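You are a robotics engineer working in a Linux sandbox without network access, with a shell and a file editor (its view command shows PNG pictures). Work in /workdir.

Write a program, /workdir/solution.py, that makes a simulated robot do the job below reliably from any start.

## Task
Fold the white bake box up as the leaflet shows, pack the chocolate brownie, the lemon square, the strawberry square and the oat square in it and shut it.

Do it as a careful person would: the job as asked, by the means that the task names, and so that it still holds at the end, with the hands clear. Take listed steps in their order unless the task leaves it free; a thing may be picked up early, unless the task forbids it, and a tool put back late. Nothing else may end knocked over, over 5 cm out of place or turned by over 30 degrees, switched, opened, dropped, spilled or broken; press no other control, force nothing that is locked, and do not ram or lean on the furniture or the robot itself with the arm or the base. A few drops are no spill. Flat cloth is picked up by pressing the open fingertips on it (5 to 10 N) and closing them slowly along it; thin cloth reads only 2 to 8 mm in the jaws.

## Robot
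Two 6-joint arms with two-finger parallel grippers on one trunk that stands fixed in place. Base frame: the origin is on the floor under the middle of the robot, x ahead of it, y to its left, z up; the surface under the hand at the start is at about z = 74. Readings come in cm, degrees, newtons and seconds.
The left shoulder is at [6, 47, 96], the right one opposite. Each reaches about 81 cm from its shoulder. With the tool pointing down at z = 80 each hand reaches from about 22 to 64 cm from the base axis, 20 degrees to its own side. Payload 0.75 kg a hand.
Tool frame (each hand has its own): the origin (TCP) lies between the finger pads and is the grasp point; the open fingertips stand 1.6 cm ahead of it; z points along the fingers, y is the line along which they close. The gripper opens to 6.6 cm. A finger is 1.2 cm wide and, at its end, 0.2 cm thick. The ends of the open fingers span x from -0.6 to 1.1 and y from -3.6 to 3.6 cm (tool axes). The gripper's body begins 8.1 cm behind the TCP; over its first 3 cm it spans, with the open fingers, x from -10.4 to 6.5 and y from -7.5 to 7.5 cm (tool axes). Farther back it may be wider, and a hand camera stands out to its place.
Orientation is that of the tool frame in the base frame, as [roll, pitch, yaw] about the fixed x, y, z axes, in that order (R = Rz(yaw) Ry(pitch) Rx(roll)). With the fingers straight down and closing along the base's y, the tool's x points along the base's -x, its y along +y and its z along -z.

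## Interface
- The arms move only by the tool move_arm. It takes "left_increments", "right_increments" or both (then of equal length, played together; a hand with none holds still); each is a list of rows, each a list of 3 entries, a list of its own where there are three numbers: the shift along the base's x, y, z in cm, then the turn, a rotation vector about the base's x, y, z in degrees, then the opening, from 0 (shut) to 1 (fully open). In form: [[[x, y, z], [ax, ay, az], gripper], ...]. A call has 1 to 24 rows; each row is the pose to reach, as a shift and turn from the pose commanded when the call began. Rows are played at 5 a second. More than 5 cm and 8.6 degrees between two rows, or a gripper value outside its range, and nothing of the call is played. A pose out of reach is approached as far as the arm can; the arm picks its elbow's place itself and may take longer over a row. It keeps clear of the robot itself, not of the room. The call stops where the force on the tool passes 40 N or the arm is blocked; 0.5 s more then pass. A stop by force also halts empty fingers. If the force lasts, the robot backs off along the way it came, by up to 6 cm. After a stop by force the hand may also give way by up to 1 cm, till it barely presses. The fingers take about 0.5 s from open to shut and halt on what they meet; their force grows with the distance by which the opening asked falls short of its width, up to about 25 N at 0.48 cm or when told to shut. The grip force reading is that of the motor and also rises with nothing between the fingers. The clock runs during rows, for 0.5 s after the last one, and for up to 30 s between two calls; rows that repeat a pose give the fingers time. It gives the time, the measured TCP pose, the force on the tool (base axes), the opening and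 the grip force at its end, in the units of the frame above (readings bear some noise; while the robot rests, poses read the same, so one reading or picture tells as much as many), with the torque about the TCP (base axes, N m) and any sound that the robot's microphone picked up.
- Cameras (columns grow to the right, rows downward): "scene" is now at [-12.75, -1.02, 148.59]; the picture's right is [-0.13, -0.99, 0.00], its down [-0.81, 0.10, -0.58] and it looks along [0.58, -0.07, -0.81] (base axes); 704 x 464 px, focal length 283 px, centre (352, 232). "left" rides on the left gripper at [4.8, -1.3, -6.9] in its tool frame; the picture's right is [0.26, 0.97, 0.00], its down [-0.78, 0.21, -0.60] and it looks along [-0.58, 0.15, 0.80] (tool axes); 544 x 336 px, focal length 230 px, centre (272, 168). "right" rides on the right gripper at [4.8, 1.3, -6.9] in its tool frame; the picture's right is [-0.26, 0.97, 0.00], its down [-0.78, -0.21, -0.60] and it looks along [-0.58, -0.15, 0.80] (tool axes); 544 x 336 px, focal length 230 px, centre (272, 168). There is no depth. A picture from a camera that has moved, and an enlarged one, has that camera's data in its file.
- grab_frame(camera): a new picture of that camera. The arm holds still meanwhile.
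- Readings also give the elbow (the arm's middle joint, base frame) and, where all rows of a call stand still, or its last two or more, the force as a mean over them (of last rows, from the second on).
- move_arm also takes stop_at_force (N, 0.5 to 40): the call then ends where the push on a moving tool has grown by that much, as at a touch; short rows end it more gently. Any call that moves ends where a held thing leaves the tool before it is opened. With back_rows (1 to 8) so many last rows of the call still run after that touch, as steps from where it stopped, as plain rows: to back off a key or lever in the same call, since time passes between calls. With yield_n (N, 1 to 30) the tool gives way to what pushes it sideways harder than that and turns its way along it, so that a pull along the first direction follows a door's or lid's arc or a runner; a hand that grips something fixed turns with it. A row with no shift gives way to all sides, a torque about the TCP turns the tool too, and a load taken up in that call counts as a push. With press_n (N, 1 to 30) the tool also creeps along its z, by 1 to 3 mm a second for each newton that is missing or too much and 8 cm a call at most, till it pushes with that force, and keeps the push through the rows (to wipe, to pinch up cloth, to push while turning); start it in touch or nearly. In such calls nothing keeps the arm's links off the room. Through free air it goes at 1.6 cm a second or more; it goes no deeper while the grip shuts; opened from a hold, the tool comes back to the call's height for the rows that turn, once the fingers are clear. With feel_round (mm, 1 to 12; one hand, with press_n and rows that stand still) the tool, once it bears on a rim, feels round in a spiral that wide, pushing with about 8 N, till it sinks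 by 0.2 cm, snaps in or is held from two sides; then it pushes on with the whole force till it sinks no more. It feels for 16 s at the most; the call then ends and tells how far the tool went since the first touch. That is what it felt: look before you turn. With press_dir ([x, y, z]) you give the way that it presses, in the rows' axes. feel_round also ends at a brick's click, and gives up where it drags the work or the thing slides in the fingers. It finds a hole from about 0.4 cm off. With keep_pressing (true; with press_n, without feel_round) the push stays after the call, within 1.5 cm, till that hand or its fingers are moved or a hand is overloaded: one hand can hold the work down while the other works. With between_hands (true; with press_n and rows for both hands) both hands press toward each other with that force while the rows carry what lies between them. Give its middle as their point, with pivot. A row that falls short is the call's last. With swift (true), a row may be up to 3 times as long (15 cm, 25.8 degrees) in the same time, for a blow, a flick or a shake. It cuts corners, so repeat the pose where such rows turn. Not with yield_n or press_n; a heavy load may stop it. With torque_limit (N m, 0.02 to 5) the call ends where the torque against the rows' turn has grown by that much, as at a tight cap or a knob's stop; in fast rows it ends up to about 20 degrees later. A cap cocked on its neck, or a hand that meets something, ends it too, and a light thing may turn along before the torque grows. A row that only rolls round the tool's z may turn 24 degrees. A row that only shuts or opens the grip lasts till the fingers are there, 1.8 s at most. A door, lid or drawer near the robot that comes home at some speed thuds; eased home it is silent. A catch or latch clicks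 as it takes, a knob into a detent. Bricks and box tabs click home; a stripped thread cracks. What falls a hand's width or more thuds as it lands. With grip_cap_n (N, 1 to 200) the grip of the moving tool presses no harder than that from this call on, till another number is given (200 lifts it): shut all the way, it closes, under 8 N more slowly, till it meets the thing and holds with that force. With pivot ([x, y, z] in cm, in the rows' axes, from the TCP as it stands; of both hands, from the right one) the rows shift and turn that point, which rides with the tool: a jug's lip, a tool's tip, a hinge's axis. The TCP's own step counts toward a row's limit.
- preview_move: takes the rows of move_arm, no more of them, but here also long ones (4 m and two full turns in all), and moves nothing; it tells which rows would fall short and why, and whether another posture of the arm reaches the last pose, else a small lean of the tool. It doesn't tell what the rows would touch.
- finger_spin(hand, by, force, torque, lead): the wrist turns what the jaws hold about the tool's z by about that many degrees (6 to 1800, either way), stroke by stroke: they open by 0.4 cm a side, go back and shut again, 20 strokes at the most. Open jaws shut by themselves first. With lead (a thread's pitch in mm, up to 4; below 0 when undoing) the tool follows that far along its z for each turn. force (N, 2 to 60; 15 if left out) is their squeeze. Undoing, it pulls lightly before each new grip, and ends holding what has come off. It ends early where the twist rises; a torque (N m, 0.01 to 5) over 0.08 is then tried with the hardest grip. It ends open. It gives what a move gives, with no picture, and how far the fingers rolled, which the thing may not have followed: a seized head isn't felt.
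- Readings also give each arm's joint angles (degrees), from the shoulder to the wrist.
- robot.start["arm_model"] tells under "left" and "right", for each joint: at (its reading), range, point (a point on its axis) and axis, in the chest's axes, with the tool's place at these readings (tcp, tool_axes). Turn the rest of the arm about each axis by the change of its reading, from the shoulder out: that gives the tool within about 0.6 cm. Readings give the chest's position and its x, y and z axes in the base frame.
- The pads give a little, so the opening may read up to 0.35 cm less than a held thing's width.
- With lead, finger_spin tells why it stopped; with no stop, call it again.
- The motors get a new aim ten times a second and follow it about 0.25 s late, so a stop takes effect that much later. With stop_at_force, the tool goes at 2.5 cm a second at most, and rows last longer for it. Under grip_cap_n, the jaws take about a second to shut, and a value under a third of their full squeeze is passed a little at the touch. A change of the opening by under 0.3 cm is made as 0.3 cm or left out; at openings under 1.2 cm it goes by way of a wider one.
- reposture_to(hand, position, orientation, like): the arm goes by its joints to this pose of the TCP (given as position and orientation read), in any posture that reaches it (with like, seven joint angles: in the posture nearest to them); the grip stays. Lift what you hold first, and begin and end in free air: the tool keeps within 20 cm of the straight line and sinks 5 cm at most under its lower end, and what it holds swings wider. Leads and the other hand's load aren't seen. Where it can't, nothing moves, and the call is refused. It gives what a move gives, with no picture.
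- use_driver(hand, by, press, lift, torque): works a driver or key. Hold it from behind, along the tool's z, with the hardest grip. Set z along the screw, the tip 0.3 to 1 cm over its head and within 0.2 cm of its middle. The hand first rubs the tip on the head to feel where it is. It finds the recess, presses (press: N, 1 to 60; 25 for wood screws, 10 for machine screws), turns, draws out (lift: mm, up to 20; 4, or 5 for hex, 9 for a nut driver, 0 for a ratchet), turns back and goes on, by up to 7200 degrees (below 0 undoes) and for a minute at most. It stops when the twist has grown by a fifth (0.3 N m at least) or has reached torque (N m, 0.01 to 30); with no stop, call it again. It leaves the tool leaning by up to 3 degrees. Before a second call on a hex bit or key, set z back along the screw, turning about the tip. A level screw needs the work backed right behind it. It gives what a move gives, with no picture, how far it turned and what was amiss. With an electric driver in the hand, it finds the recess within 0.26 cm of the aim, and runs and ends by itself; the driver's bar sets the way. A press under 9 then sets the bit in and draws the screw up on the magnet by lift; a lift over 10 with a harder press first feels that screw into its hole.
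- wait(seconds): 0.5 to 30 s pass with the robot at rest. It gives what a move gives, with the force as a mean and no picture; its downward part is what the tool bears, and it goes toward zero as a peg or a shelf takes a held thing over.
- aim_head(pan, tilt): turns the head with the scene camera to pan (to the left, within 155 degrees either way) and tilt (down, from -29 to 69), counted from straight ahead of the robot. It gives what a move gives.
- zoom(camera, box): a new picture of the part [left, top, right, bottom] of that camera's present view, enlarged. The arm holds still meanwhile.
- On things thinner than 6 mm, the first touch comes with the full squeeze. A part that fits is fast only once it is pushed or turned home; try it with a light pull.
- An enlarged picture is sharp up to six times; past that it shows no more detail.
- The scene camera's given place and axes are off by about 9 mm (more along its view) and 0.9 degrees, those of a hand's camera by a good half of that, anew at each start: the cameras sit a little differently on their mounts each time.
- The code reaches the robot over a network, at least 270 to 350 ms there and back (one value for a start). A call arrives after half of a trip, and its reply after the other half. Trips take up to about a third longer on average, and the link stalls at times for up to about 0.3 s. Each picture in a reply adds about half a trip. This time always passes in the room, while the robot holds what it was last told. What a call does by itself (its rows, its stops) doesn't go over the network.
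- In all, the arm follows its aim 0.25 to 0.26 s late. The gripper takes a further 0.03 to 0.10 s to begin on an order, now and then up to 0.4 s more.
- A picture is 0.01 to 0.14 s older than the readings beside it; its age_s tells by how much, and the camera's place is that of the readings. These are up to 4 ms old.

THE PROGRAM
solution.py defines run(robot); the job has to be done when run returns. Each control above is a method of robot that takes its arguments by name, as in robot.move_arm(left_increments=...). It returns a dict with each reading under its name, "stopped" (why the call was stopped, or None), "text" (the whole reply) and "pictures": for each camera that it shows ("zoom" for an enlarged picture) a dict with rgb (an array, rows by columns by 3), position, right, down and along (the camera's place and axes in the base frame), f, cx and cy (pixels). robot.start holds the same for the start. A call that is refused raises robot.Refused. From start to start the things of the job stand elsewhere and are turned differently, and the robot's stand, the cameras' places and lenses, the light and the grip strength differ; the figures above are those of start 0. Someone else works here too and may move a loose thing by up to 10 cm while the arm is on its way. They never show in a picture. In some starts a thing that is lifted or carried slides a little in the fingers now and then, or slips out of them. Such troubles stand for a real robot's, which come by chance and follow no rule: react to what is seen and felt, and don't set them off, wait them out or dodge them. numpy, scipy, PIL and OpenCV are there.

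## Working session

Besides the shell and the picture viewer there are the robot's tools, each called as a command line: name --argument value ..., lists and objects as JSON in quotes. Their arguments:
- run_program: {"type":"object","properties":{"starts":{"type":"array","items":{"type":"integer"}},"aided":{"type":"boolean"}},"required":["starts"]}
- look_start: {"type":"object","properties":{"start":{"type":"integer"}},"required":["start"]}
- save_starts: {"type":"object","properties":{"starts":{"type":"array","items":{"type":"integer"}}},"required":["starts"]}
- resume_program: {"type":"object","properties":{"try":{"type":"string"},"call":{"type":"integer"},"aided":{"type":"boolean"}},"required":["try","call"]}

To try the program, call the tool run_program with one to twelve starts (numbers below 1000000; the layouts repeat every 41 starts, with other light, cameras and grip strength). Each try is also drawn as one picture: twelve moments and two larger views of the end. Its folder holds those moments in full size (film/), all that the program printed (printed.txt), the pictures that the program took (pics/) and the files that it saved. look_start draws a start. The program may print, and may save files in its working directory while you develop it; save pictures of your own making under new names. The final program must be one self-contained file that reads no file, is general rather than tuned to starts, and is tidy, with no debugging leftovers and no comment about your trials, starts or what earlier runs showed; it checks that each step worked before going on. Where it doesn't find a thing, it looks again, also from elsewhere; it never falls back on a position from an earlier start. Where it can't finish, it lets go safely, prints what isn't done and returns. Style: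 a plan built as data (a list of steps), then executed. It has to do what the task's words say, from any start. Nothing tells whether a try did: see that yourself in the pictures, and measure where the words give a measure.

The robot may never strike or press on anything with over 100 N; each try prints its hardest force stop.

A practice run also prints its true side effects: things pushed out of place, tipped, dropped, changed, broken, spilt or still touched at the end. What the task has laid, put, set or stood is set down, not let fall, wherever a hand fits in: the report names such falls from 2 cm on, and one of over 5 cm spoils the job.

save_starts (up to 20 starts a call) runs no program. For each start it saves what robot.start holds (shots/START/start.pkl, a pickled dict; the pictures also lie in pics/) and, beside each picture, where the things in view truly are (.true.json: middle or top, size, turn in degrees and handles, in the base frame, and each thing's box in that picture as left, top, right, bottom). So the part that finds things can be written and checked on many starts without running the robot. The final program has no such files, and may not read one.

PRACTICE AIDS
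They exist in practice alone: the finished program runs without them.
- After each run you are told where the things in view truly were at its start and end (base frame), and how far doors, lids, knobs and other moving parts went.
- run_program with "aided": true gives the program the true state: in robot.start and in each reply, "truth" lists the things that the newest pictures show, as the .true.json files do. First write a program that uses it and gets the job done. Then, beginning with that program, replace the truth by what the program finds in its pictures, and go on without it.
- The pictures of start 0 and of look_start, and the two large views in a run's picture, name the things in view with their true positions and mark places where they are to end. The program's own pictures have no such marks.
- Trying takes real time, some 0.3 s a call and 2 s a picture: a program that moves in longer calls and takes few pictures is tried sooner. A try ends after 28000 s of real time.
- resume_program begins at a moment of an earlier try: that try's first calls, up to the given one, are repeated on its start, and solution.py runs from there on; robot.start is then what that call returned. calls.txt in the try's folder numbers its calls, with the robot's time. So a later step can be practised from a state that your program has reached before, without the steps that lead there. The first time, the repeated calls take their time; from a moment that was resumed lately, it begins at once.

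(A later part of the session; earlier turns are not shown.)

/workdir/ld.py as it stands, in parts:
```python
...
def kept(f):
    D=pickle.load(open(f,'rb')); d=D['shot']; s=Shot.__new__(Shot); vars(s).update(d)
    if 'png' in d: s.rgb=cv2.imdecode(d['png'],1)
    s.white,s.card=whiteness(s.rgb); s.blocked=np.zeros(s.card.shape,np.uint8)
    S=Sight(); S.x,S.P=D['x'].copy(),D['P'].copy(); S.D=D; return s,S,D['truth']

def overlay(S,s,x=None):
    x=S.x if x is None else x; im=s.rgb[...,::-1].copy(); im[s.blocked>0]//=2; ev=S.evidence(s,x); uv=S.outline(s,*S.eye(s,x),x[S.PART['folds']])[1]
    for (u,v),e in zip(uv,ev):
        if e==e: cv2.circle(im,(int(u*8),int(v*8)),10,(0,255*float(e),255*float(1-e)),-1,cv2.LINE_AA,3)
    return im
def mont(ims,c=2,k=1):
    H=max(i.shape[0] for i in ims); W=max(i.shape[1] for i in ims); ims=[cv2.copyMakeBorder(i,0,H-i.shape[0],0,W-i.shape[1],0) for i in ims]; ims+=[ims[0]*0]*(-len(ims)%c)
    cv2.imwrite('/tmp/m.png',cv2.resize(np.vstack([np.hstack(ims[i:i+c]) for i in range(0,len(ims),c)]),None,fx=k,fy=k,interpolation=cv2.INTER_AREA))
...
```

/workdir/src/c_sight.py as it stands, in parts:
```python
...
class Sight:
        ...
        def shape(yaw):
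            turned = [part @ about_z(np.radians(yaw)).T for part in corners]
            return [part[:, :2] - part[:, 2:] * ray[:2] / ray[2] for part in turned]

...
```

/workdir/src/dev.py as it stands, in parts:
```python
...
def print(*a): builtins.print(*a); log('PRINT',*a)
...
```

```bash
cd /workdir && cat runs/088_start3/log.txt | cut -c1-130 | awk '!/^== [0-9] /' | tail -75; python3 - <<'E'
import cv2,glob
ims=[]
for s in (0,18):
    im=cv2.imread(f'runs/088_start{s}/film.png'); print(im.shape); h=im.shape[0]; ims.append(im[int(h*0.6):])
import numpy as np
cv2.imwrite('/tmp/m.png',cv2.resize(np.vstack(ims),None,fx=.8,fy=.8,interpolation=cv2.INTER_AREA))
E
```

```text
  172 see 0.94 at 46.4,27.6,-1 box -0.5,0.0,-0.1 ls=34
  188 see 0.89 at 46.2,27.6,-0 box -0.5,0.1,0.1 rs=78
  198 see 0.89  box -0.5,0.1,0.1 rs=82
  208 see 0.94 at 46.5,27.6,-1 box -0.5,0.0,-0.0 ls=78 lfe=-2
  218 see 0.94  box -0.5,0.0,0.0 ls=84 lbe=-2
  225 see 0.94  box -0.5,0.0,0.0 lbe=45
  232 see 0.94  box -0.5,0.0,-0.0 ls=79 lbe=93
  239 see 0.97  box -0.5,0.0,-0.0 rbe=47
  246 see 0.98  box -0.5,0.0,0.0 rs=78 rbe=93
  255 see 0.98  box -0.5,0.1,0.0 ls=85 lfe=46
  264 see 0.98  box -0.5,0.1,0.1 ls=79 lfe=89(86)
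  271 see 0.98  box -0.5,0.1,-0.1 rs=83 rfe=47
  280 see 0.97  box -0.5,0.1,-0.1 rs=78 rfe=87
== 10 crease the inner wall call 280 t853
  290 see 0.98 at 45.2,30.1,0 box -0.5,0.0,0.6
  302 see 0.98 at 45.2,30.8,0 box -0.5,0.0,0.6
  316 see 0.98 at 45.1,31.8,0 box -0.5,0.0,0.6 iw=3
  329 see 0.98 at 45.0,33.3,-0 box -0.5,-0.0,0.3 iw=19
  336 see 0.98 at 45.1,31.0,1 box -0.5,0.1,0.3
  349 see 0.98 at 44.9,32.0,1 box -0.5,-0.0,0.4 iw=31
  364 see 0.98  box -0.5,-0.0,0.4 iw=47
  381 see 0.97  box -0.5,-0.0,0.4 iw=84
== 11 raise the front wall call 381 t1119
  396 see 0.98 at 44.5,33.2,0 box -0.5,-0.0,-0.3 fw=16
  403 see 0.98 at 44.8,30.6,-0 box -0.5,0.0,0.4
  419 see 0.97 at 44.6,31.4,-1 box -0.5,-0.0,-0.1 fw=30
  434 see 0.97 at 44.5,32.6,-1 box -0.6,0.0,-0.3 fw=37
  448 see 0.88  box -0.5,0.0,-0.2 fw=52 iw=79(76?) ls=78(72) rs=73
== 12 square the right side call 448 t1283
  458 see 0.88 at 43.8,33.0,-1 box -0.6,-0.0,0.4 ls=78(72) lfe=89(86) rs=83
== 13 square the left side call 458 t1306
  471 see 0.98  box -0.5,-0.0,0.4 ls=85 lfe=90(86)
== 14 roll the inner wall into its slots call 471 t1331
  478 see 0.96 at 38.3,18.1,2 box -0.5,-0.0,0.2
  486 see 0.96 at 37.7,17.2,2 box -0.5,0.0,0.0
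  !! 528 heard: click, click
  537 see 0.92  box -0.5,-0.0,0.0 fw=90 wt=83(79?) iw=97(100?) ls=89 rs=88
== 15 turn the left lid wing in call 537 t1513
  545 see 0.88  box -0.5,-0.1,0.0
  553 see 0.77  box -0.5,-0.3,0.0
  561 see 0.89  box -0.5,-0.1,0.0
  569 see 0.80  box -0.5,-0.3,0.0 lbe=96(92)
  577 see 0.89  box -0.5,-0.1,0.0
PRINT turn the left lid wing in: the box does not slide to its place
  578 see 0.94  box -0.5,-0.0,0.0 lbe=92
  586 see 0.90  box -0.5,-0.1,0.0
  594 see 0.79  box -0.4,-0.3,-0.0 lbe=95(92)
  602 see 0.87  box -0.4,-0.2,-0.0 lbe=95(92)
  610 see 0.89  box -0.5,-0.1,0.6
  618 see 0.79  box -0.5,-0.3,0.4
PRINT turn the left lid wing in: the box does not slide to its place
  619 see 0.98  box -0.5,-0.0,0.4
  627 see 0.98 at 38.0,17.1,1 box -0.5,-0.0,0.6
  635 see 0.98  box -0.5,-0.0,0.6
  643 see 0.97 at 38.6,17.1,0 box -0.4,-0.0,0.5
  651 see 0.98  box -0.5,-0.0,-0.1 lbe=92
  659 see 0.98 at 40.3,17.3,-1 box -0.5,0.0,0.0
PRINT turn the left lid wing in: the box does not slide to its place
  660 see 0.98  box -0.5,-0.0,0.0
  668 see 0.98 at 41.6,17.2,-3 box -0.5,-0.0,0.5
  675 see 0.97 at 42.6,17.2,-3 box -0.5,0.1,0.5
  690 see 0.98  box -0.4,0.0,0.5
  697 see 0.98 at 44.1,17.4,-3 box -0.5,0.0,0.7
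  712 see 0.98 at 44.1,17.9,-1 box -0.5,0.0,0.1
  727 see 0.98 at 43.5,18.2,-0 box -0.4,0.0,0.2
  742 see 0.98  box -0.5,0.0,-0.2
  757 see 0.98 at 42.8,18.6,2 box -0.5,-0.0,0.4
  772 see 0.98  box -0.5,-0.0,0.4
  787 see 0.98 at 42.6,18.8,2 box -0.5,-0.0,0.7
  795 see 0.98  box -0.4,0.0,-0.1
  803 see 0.98  box -0.4,-0.0,0.5
  818 see 0.98 at 42.9,18.5,1 box -0.5,0.0,0.4
  832 see 0.98 at 41.9,19.2,2 box -0.4,-0.0,-0.0
PRINT Stopped at 'turn the left lid wing in': its tries are used up. Not done: turn the left lid wing in; turn the right lid wing 
end call 832 t2046
(1000, 1280, 3)
(1000, 1280, 3)
```

View /tmp/m.png

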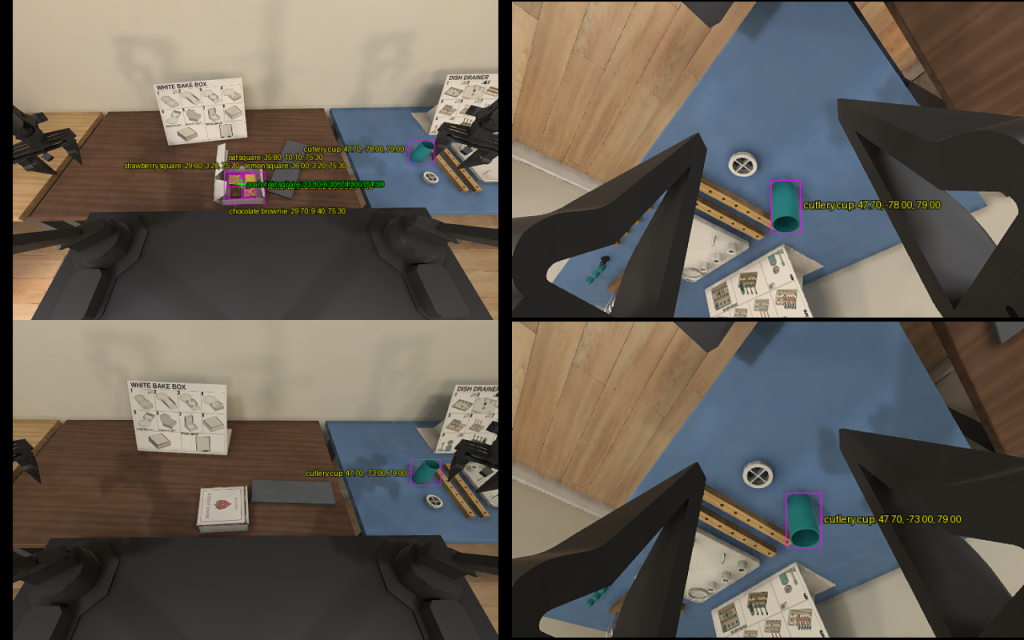

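```bash
cd /workdir && awk -v a=528 -v b=553 '$1>=a&&$1<=b&&$1!="#"' runs/088_start3/detail.txt | cut -c1-150; echo; awk -v a=676 -v b=712 '$1>=a&&$1<=b&&$1!="#"' runs/088_start3/detail.txt | cut -c1-150
```

```text
528 press_tabs_home R -1.1,-8.9,1.2 e -0.1,-0.2,0.0 w0.90 g5 F-3,-8,7 box -0.4,-0.2,0.0 iw=100 wt=80 ls=89 rs=89
529 press_tabs_home L 6.6,-8.0,5.2 e 0.6,0.2,0.0 w0.00 g0 F2,1,26 box -0.4,-0.2,0.0 
530 press_tabs_home R -1.2,-9.3,0.7 e -0.2,-0.3,-0.6 w1.62 g0 F-3,-7,0 box -0.4,-0.2,0.0 
531 press_tabs_home L 9.2,-4.6,12.9 e 0.5,-0.8,1.3 w0.00 g0 F-1,-0,-3 box -0.5,-0.2,0.0 wt=79
532 let_go_of_front R -1.2,-13.0,8.0 e -0.2,-0.0,-0.2 w6.60 g0 F4,10,-2 box -0.5,-0.2,0.0 
533 withdraw L 11.1,-1.8,18.6 e 0.6,-0.6,1.1 w0.00 g0 F-1,0,-3 box -0.5,-0.2,0.0 
534 travel L -11.2,40.6,28.8 e 1.0,-0.7,1.8 w6.54 g0 F3,1,1 box -0.5,-0.2,0.0 
536 travel R -16.3,-74.5,27.0 e -0.1,0.1,-0.0 w6.60 g0 F3,-2,0 box -0.5,-0.2,0.0 
539 travel L 0.8,11.8,4.8 e 0.8,-0.3,1.5 w6.54 g0 F0,-1,1 box -0.5,-0.0,0.0 
541 slide L -6.5,11.6,1.1 e 0.2,-0.0,0.8 w6.54 g0 F2,-0,1 box -6.8,-0.5,2.0 
542 slide L -0.1,12.3,0.4 e -0.1,0.2,0.1 w6.54 g0 F-2,0,0 box -6.8,-0.5,2.0 
543 slide L 0.9,11.8,9.6 e 0.9,-0.3,1.3 w6.54 g0 F-1,-0,-2 box -6.8,-0.5,2.0 
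544 travel L -19.1,40.3,28.9 e 0.9,-0.2,1.9 w6.54 g0 F3,1,2 box -6.8,-0.5,2.0 
547 travel L 0.5,11.7,4.7 e 0.5,-0.4,1.4 w6.54 g0 F0,-1,1 box -0.5,-0.1,0.0 
549 slide L -6.6,11.7,0.9 e 0.1,-0.1,0.6 w6.54 g0 F1,-1,2 box -6.8,-0.5,2.0 
550 slide L 0.0,12.4,0.4 e 0.0,0.3,0.1 w6.54 g0 F-3,-0,2 box -6.8,-0.5,2.0 
551 slide L 1.0,12.0,9.7 e 1.0,-0.0,1.4 w6.54 g0 F-2,0,-3 box -6.8,-0.5,2.0 
552 travel L -19.3,40.0,28.7 e 0.7,-0.4,1.7 w6.54 g0 F3,1,2 box -6.8,-0.5,2.0 

677 travel L -6.9,23.2,7.0 e -1.1,0.0,-0.1 w6.54 g0 F1,0,2 box -0.5,0.1,0.5 
679 take_stand L -6.5,23.4,1.1 e -0.8,0.1,0.2 w6.54 g0 F0,-0,1 box -0.5,0.1,0.5 
680 home_in L -5.0,23.7,3.0 e 0.7,0.4,1.7 w6.54 g0 F3,-0,-2 box -0.5,0.1,0.5 
681 home_in L -3.9,22.1,1.7 e 1.7,-1.0,0.5 w6.54 g0 F-3,1,1 box -0.5,0.1,0.5 
682 home_in L -4.9,22.4,3.3 e 0.8,-0.7,2.2 w6.54 g0 F4,-1,-4 box -0.5,0.1,0.5 
683 take_stand L -7.2,23.5,0.2 e -1.4,0.2,0.2 w6.57 g0 F-1,-0,3 box -0.5,0.1,0.5 
684 stroke L -9.6,23.7,0.2 e -1.3,0.1,0.1 w2.76 g0 F3,-0,-3 box -0.8,0.3,1.5 
685 stroke L -9.0,23.6,0.2 e -0.7,0.0,-0.3 w2.64 g0 F-8,1,9 box -0.6,0.2,0.5 
686 leave_stand L -7.3,23.5,1.6 e 0.0,-0.1,1.4 w6.60 g0 F4,-0,-2 box -0.5,0.1,0.5 
687 leave_stand L -5.0,23.3,10.0 e 2.2,-0.3,2.5 w6.60 g0 F-0,-0,-3 box -0.5,0.1,0.5 
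689 travel L -19.6,40.0,29.4 e 1.3,0.4,2.4 w6.60 g0 F-0,-0,-3 box -0.5,0.1,0.5 
691 travel L -1.0,12.4,3.0 e -1.0,0.3,-0.3 w6.60 g0 F1,0,1 box -0.4,0.0,0.5 
693 slide L -1.2,12.0,0.2 e -0.5,0.2,-0.1 w6.57 g0 F-2,1,18 box -1.9,-0.2,-3.0 
694 slide L 0.3,12.1,0.3 e 0.3,0.0,0.0 w6.57 g0 F0,-1,6 box -0.3,-0.2,-2.0 
695 slide L 2.2,11.5,10.9 e 2.0,-0.5,2.5 w6.60 g0 F-2,0,-3 box -0.4,-0.1,-2.0 
696 travel L -19.0,40.5,28.4 e 0.9,-0.1,1.4 w6.60 g0 F2,2,1 box -0.4,-0.1,-2.0 
699 travel L -6.7,23.2,6.9 e -0.9,0.0,-0.2 w6.60 g0 F1,0,1 box -0.5,0.0,0.7 
701 take_stand L -6.4,23.5,1.1 e -0.6,0.3,0.2 w6.60 g0 F-1,0,2 box -0.5,0.0,0.7 
702 home_in L -4.9,23.6,2.8 e 0.7,0.4,1.5 w6.60 g0 F4,-1,-2 box -0.5,0.0,0.7 
703 home_in L -4.7,22.8,1.5 e 0.9,-0.4,0.4 w6.60 g0 F-3,0,1 box -0.5,0.0,0.7 
704 home_in L -5.4,23.7,3.1 e 0.3,0.3,2.0 w6.60 g0 F3,-1,-3 box -0.5,0.0,0.7 
705 take_stand L -6.8,23.8,0.2 e -1.1,0.5,0.1 w6.60 g0 F1,0,8 box -0.5,0.0,0.7 
706 stroke L -9.2,24.2,0.2 e -1.1,0.4,0.0 w2.73 g0 F3,-0,-2 box -1.2,0.6,2.7 
707 stroke L -8.8,24.2,0.2 e -0.7,0.4,-0.3 w2.55 g0 F-10,-0,14 box -0.8,0.6,2.7 
708 leave_stand L -6.9,23.9,1.6 e -0.0,-0.0,1.4 w6.57 g0 F4,-1,-2 box -0.5,0.5,1.7 
709 leave_stand L -4.7,23.4,9.9 e 2.1,-0.5,2.4 w6.57 g0 F-0,1,-3 box -0.5,0.5,1.7 
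711 travel L -20.6,40.2,29.0 e 1.3,0.5,2.0 w6.57 g0 F1,0,-2 box -0.5,0.5,1.7 
```

```bash
cd /workdir && awk -v a=488 -v b=528 '($1>=a&&$1<=b&&$1!="#")||($1=="!!"&&$2>=a&&$2<=b)' runs/088_start3/detail.txt | cut -c1-130 | grep -v "^5[01][0-9] roll_front R" ; echo; awk -v a=1076 -v b=1097 '($1>=a&&$1<=b&&$1!="#")||($1=="!!"&&$2>=a&&$2<=b)' runs/088_start0/detail.txt | cut -c1-150; echo;  awk -v a=1022 -v b=1040 '($1>=a&&$1<=b&&$1!="#")||($1=="!!"&&$2>=a&&$2<=b)' runs/088_start18/detail.txt | cut -c1-150; ls runs/088_start0/keep | tail -3; ls runs/088_start0/pics | tail -12
```

```text
489 hold_down L -0.3,0.9,1.0 e -0.3,-0.1,-0.1 w6.57 g0 F-2,1,1 box -0.5,0.0,0.0 
490 home_in L -0.2,0.7,1.1 e -0.2,-0.3,-0.0 w6.57 g0 F-2,1,-2 box -0.5,0.0,0.0 
491 home_in L 0.0,1.0,1.1 e 0.0,0.0,-0.0 w6.57 g0 F3,-1,-3 box -0.5,0.0,0.0 
492 bear_down L -0.2,1.2,0.5 e -0.2,0.2,-0.1 w6.57 g0 F-3,2,21 box -0.5,0.0,0.0 
494 travel R -1.3,-14.6,8.3 e -0.3,-0.2,0.1 w6.60 g0 F0,1,1 box -0.5,0.0,0.0 
496 roll_front R -1.0,-12.5,1.9 e 0.0,-0.2,-0.3 w6.60 g0 F-2,-4,2 box -0.5,0.0,0.0 
497 home_in R -1.0,-12.4,2.0 e 0.0,-0.0,-0.2 w6.60 g0 F0,1,-2 box -0.5,0.0,0.0 
498 roll_front R -0.9,-9.2,4.1 e 0.1,-0.4,-1.0 w6.60 g0 F3,2,-2 box -0.5,0.0,0.0 lfe=88 fw=83 rfe=88 rs=82
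499 roll_front R -1.0,-9.2,4.4 e -0.0,-0.0,-0.5 w5.16 g14 F1,2,-0 box -0.4,0.0,0.0 iw=90 wt=-5 fw=82
  !! 502 stopped in row 4 (right hand): the held thing left the tool; the commanded pose is now the measured one
510 press_tabs_home R -1.3,-8.9,2.5 e -0.3,-0.2,0.1 w0.84 g22 F-2,-5,-3 box -0.5,-0.3,0.0 iw=122 wt=57 ls=88 rs=88
511 withdraw L 1.0,2.5,8.7 e 0.9,-0.6,1.6 w6.57 g0 F3,-2,-2 box -0.5,-0.3,0.0 z74.4 t1 iw=120 wt=59 fw=90 bw=-1
512 travel L 10.6,-2.4,16.2 e 0.5,-0.7,1.5 w2.37 g0 F-1,0,0 box -0.5,-0.3,0.0 z74.4 t1 
513 press_tabs_home L 6.9,-8.4,7.9 e 0.9,-0.2,1.5 w0.00 g0 F1,-0,2 box -0.5,-0.3,0.0 z74.4 t1 
514 home_in L 6.0,-8.4,6.6 e -0.0,-0.2,0.3 w0.00 g0 F2,-0,1 box -0.5,-0.3,0.0 z74.4 t1 
515 home_in L 6.3,-8.3,6.5 e 0.3,-0.0,0.2 w0.00 g0 F-5,3,2 box -0.5,-0.3,0.0 z74.4 t1 
516 home_in L 6.5,-8.3,7.1 e 0.5,-0.1,0.8 w0.00 g0 F0,-1,-2 box -0.5,-0.3,0.0 z74.4 t1 
517 press_tabs_home L 6.6,-8.3,6.3 e 0.6,-0.1,1.0 w0.00 g0 F-0,1,1 box -0.4,-0.3,0.0 z74.4 t1 
518 press_tabs_home R -1.2,-8.9,2.4 e -0.2,-0.2,0.1 w0.90 g7 F-3,-8,3 box -0.5,-0.2,0.0 bw=0
519 press_tabs_home L 6.5,-8.1,5.5 e 0.4,0.1,0.3 w0.00 g0 F-2,1,2 box -0.5,-0.2,0.0 
520 press_tabs_home R -1.2,-8.9,2.4 e -0.2,-0.2,0.3 w0.90 g7 F-5,-9,7 box -0.5,-0.2,0.0 wt=60
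521 press_tabs_home L 6.5,-8.1,5.4 e 0.5,0.1,0.2 w0.00 g0 F-2,1,8 box -0.5,-0.2,0.0 
522 press_tabs_home R -1.1,-8.9,2.1 e -0.1,-0.2,0.3 w0.90 g4 F-1,0,6 box -0.4,-0.2,0.0 iw=119
523 press_tabs_home L 6.5,-8.1,5.4 e 0.5,0.1,0.2 w0.00 g0 F-2,1,13 box -0.4,-0.2,0.0 wt=61
524 press_tabs_home R -1.1,-8.9,1.7 e -0.1,-0.1,0.1 w0.90 g5 F-5,-9,7 box -0.4,-0.2,0.0 iw=118
525 press_tabs_home L 6.6,-8.1,5.4 e 0.5,0.1,0.2 w0.00 g0 F-0,1,17 box -0.4,-0.2,0.0 iw=116 wt=64
526 press_tabs_home R -1.1,-8.9,1.4 e -0.1,-0.2,-0.0 w0.90 g5 F2,3,6 box -0.4,-0.2,0.0 iw=113 wt=67
527 press_tabs_home L 6.6,-8.0,5.3 e 0.5,0.2,0.1 w0.00 g0 F-1,1,19 box -0.4,-0.2,0.0 iw=108 wt=72
528 press_tabs_home R -1.1,-8.9,1.2 e -0.1,-0.2,0.0 w0.90 g5 F-3,-8,7 box -0.4,-0.2,0.0 iw=100 wt=80 ls=89 rs=89

1077 travel R -0.3,-10.7,7.5 e -0.3,0.0,-0.3 w6.58 g0 F-2,-2,1 box 0.3,0.0,-0.3 
1079 shut_lid R -0.1,-9.5,3.6 e -0.1,-0.2,-0.2 w6.58 g0 F-2,-2,0 box 0.3,0.0,-0.3 
1080 home_in R 0.0,-9.3,3.7 e 0.0,-0.0,-0.1 w6.58 g0 F1,-1,-2 box 0.3,0.2,-0.3 fw=90
1081 travel L 0.1,21.3,3.5 e 0.1,-0.1,-0.2 w1.32 g0 F-1,1,1 box 0.3,0.3,-0.3 
1083 shut_lid L -0.2,14.5,0.7 e -0.2,0.0,-0.0 w0.00 g0 F-3,2,2 box 0.3,0.4,-0.3 
1084 shut_lid L -0.3,10.0,3.4 e -0.3,-0.0,-0.0 w0.00 g0 F-3,3,2 box 0.3,0.3,-0.3 bw=78
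1085 shut_lid L -0.4,9.0,3.5 e -0.4,0.1,-0.1 w6.61 g0 F-1,4,-3 box 0.3,0.2,-0.3 iw=96 bw=90 lbe=91 lid=71 rbe=90
1086 shut_lid R 0.1,-13.0,8.9 e 0.1,-0.1,-0.1 w6.58 g0 F2,2,-2 box 0.3,-0.1,-0.3 fw=89 lid=70
1088 shut_lid R -0.1,-7.9,6.5 e -0.1,-0.4,-0.4 w6.58 g0 F-2,-5,2 box 0.3,0.4,0.1 bw=89 lf=90 lid=69
1089 shut_lid L -0.4,9.3,4.0 e -0.3,-0.2,0.3 w6.58 g0 F-1,5,4 R -0.1,-7.8,5.8 e -0.1,-0.5,-0.6 w6.58 g0 F-5,-5,-0 box 0.4,0.4,0.1 lf=92 lid=71
1090 shut_lid L -0.2,9.1,4.3 e -0.1,-0.3,0.7 w6.58 g0 F-6,10,12 R 0.0,-7.8,5.8 e 0.0,-0.2,-0.2 w6.61 g0 F2,-2,2 box 0.5,0.2,0.1 wt=83 bw=91 lf=96 lid=
1091 shut_lid L 0.0,8.9,4.6 e 0.1,-0.4,1.0 w6.58 g0 F-4,10,13 R 0.2,-8.0,5.8 e 0.2,-0.3,-0.2 w6.58 g0 F3,-0,-5 box 0.7,-0.0,0.1 lf=97
1092 shut_lid R -0.0,-14.4,6.7 e -0.0,0.1,0.1 w6.58 g0 F4,3,-3 box 0.6,-0.1,-0.9 bw=88 lf=51 lid=79
1093 shut_lid L -0.1,8.8,4.2 e -0.1,-0.6,0.6 w6.55 g0 F-3,7,8 box 0.6,-0.2,-0.9 fw=90 bw=91 lf=34 lid=86
1094 shut_lid L -0.2,11.3,6.7 e -0.1,-0.1,0.1 w6.58 g0 F2,-3,-2 box 0.6,-0.1,-0.9 bw=83 lbe=89 lf=42 lid=65 rbe=89
1095 travel L -5.7,52.1,27.2 e -0.1,0.1,0.2 w6.58 g0 F2,0,1 box 0.6,-0.1,-0.9 
1096 travel R -11.4,-63.8,27.2 e 0.0,0.1,0.2 w6.58 g0 F2,-3,1 box 0.6,-0.1,-0.9 

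1022 home_in R -0.0,-9.4,3.6 e -0.0,-0.2,-0.3 w6.59 g0 F3,3,-3 box -0.2,0.1,-0.2 
1023 home_in R -0.1,-9.3,3.8 e -0.1,0.0,-0.1 w6.59 g0 F-0,-2,-2 box -0.2,0.1,-0.2 bw=33
1024 travel L 0.1,21.4,3.6 e 0.1,-0.0,-0.1 w1.51 g0 F-2,-1,2 box -0.3,0.2,-0.2 lid=45
1026 shut_lid L 0.1,14.4,0.8 e 0.1,0.1,0.1 w0.03 g0 F-1,2,3 box -0.3,0.3,-0.2 
1027 shut_lid L -0.1,9.9,3.6 e -0.1,-0.1,0.2 w0.00 g0 F-3,3,3 box -0.4,0.3,-0.2 bw=78
1028 shut_lid L -0.1,8.8,3.5 e -0.1,-0.0,-0.1 w6.59 g0 F-2,7,-2 box -0.3,0.1,-0.2 lfe=91 lbe=91 bw=90 lid=72 rbe=91
1029 shut_lid R 0.1,-12.9,9.1 e 0.1,0.0,0.1 w6.59 g0 F3,4,-3 box -0.3,-0.4,-0.2 bw=89 lid=71
1031 shut_lid R 0.3,-7.8,6.7 e 0.3,-0.3,-0.2 w6.59 g0 F-2,-7,1 box -0.2,0.1,0.0 lfe=90 lbe=89 bw=86 lf=93 lid=80 rbe=89
1032 shut_lid L 0.1,9.4,3.7 e -0.0,-0.2,0.1 w6.59 g0 F-1,4,-1 R 0.3,-7.5,6.1 e 0.3,-0.2,-0.2 w6.59 g0 F-2,-6,2 box -0.2,0.4,-1.0 lf=95 lid=78
1033 shut_lid L 0.1,9.2,3.9 e -0.0,-0.3,0.3 w6.59 g0 F-2,5,0 R 0.2,-7.9,5.7 e 0.2,-0.3,-0.4 w6.59 g0 F1,-1,2 box -0.2,0.3,-1.0 lf=91 lid=80
1034 shut_lid L 0.2,9.2,4.0 e 0.1,-0.4,0.4 w6.59 g0 F-2,4,3 R 0.2,-8.0,5.7 e 0.2,-0.2,-0.3 w6.59 g0 F2,2,-2 box -0.2,0.1,0.0 lid=81
1035 shut_lid R 0.1,-14.5,6.5 e 0.1,-0.1,-0.1 w6.59 g0 F3,3,-3 box -0.1,0.1,0.0 llw=95
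1036 shut_lid L 0.3,9.0,4.2 e 0.2,-0.6,0.6 w6.59 g0 F-1,5,2 box -0.1,0.0,0.0 lbe=91 bw=88 lf=90 lid=90 rbe=91
1037 shut_lid L -0.1,11.7,6.4 e -0.1,0.1,-0.2 w6.59 g0 F4,-3,-3 box -0.3,0.4,0.0 lbe=90 bw=87 lf=88 lid=92 rbe=90
1038 travel L -6.0,49.3,27.0 e -0.1,-0.1,-0.0 w6.59 g0 F3,1,1 box -0.3,0.4,0.0 
1039 travel R -12.1,-66.5,26.9 e -0.1,-0.0,-0.1 w6.59 g0 F3,-2,0 box -0.3,0.4,0.0 
1076_cakes.pkl
1087_see.pkl
1097_see.pkl
974_zoom.json
974_zoom.png
980_zoom.json
980_zoom.png
983_zoom.json
983_zoom.png
989_zoom.json
989_zoom.png
992_zoom.json
992_zoom.png
997_zoom.json
997_zoom.png
```

```bash
cd /workdir && cat > /tmp/v.py <<'E'
import sys; sys.path.insert(0,'/workdir')
from ld import *
ims=[]
for f in ('088_start0/keep/1087_see','088_start0/keep/1097_see','088_start18/keep/1040_see'):
    s,S,T=kept('/workdir/runs/'+f+'.pkl'); S.x=S.D['after']; ims.append(overlay(S,s))
    print({k:round(t['now']) for k,t in T.items() if 'now' in t})
ims.append(cv2.imread(sorted(glob.glob('/workdir/runs/088_start0/film/*'))[-1]))
mont(ims,2,.75)
E
python3 /tmp/v.py; ls runs/088_start0/film
```

```text
{'inner wall': 96, 'front wall': 89, 'wall top': 84, 'right front ear': 90, 'left front ear': 90, 'left side': 89, 'right side': 89, 'back wall': 90, 'left back ear': 91, 'left lid wing': 95, 'lid flap': 53, 'lid': 70, 'right lid wing': 95, 'right back ear': 90}
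{'inner wall': 96, 'front wall': 90, 'wall top': 83, 'right front ear': 90, 'left front ear': 90, 'left side': 89, 'right side': 89, 'back wall': 83, 'left back ear': 89, 'left lid wing': 95, 'lid flap': 42, 'lid': 65, 'right lid wing': 95, 'right back ear': 89}
{'left front ear': 90, 'left side': 89, 'front wall': 90, 'wall top': 80, 'inner wall': 99, 'left back ear': 90, 'back wall': 87, 'right front ear': 90, 'right side': 89, 'left lid wing': 95, 'lid flap': 88, 'lid': 92, 'right lid wing': 94, 'right back ear': 90}
00_0s.png
01_81s.png
02_146s.png
03_283s.png
04_510s.png
05_710s.png
06_980s.png
07_1212s.png
08_1664s.png
09_2277s.png
10_2426s.png
11_2593s.png
```

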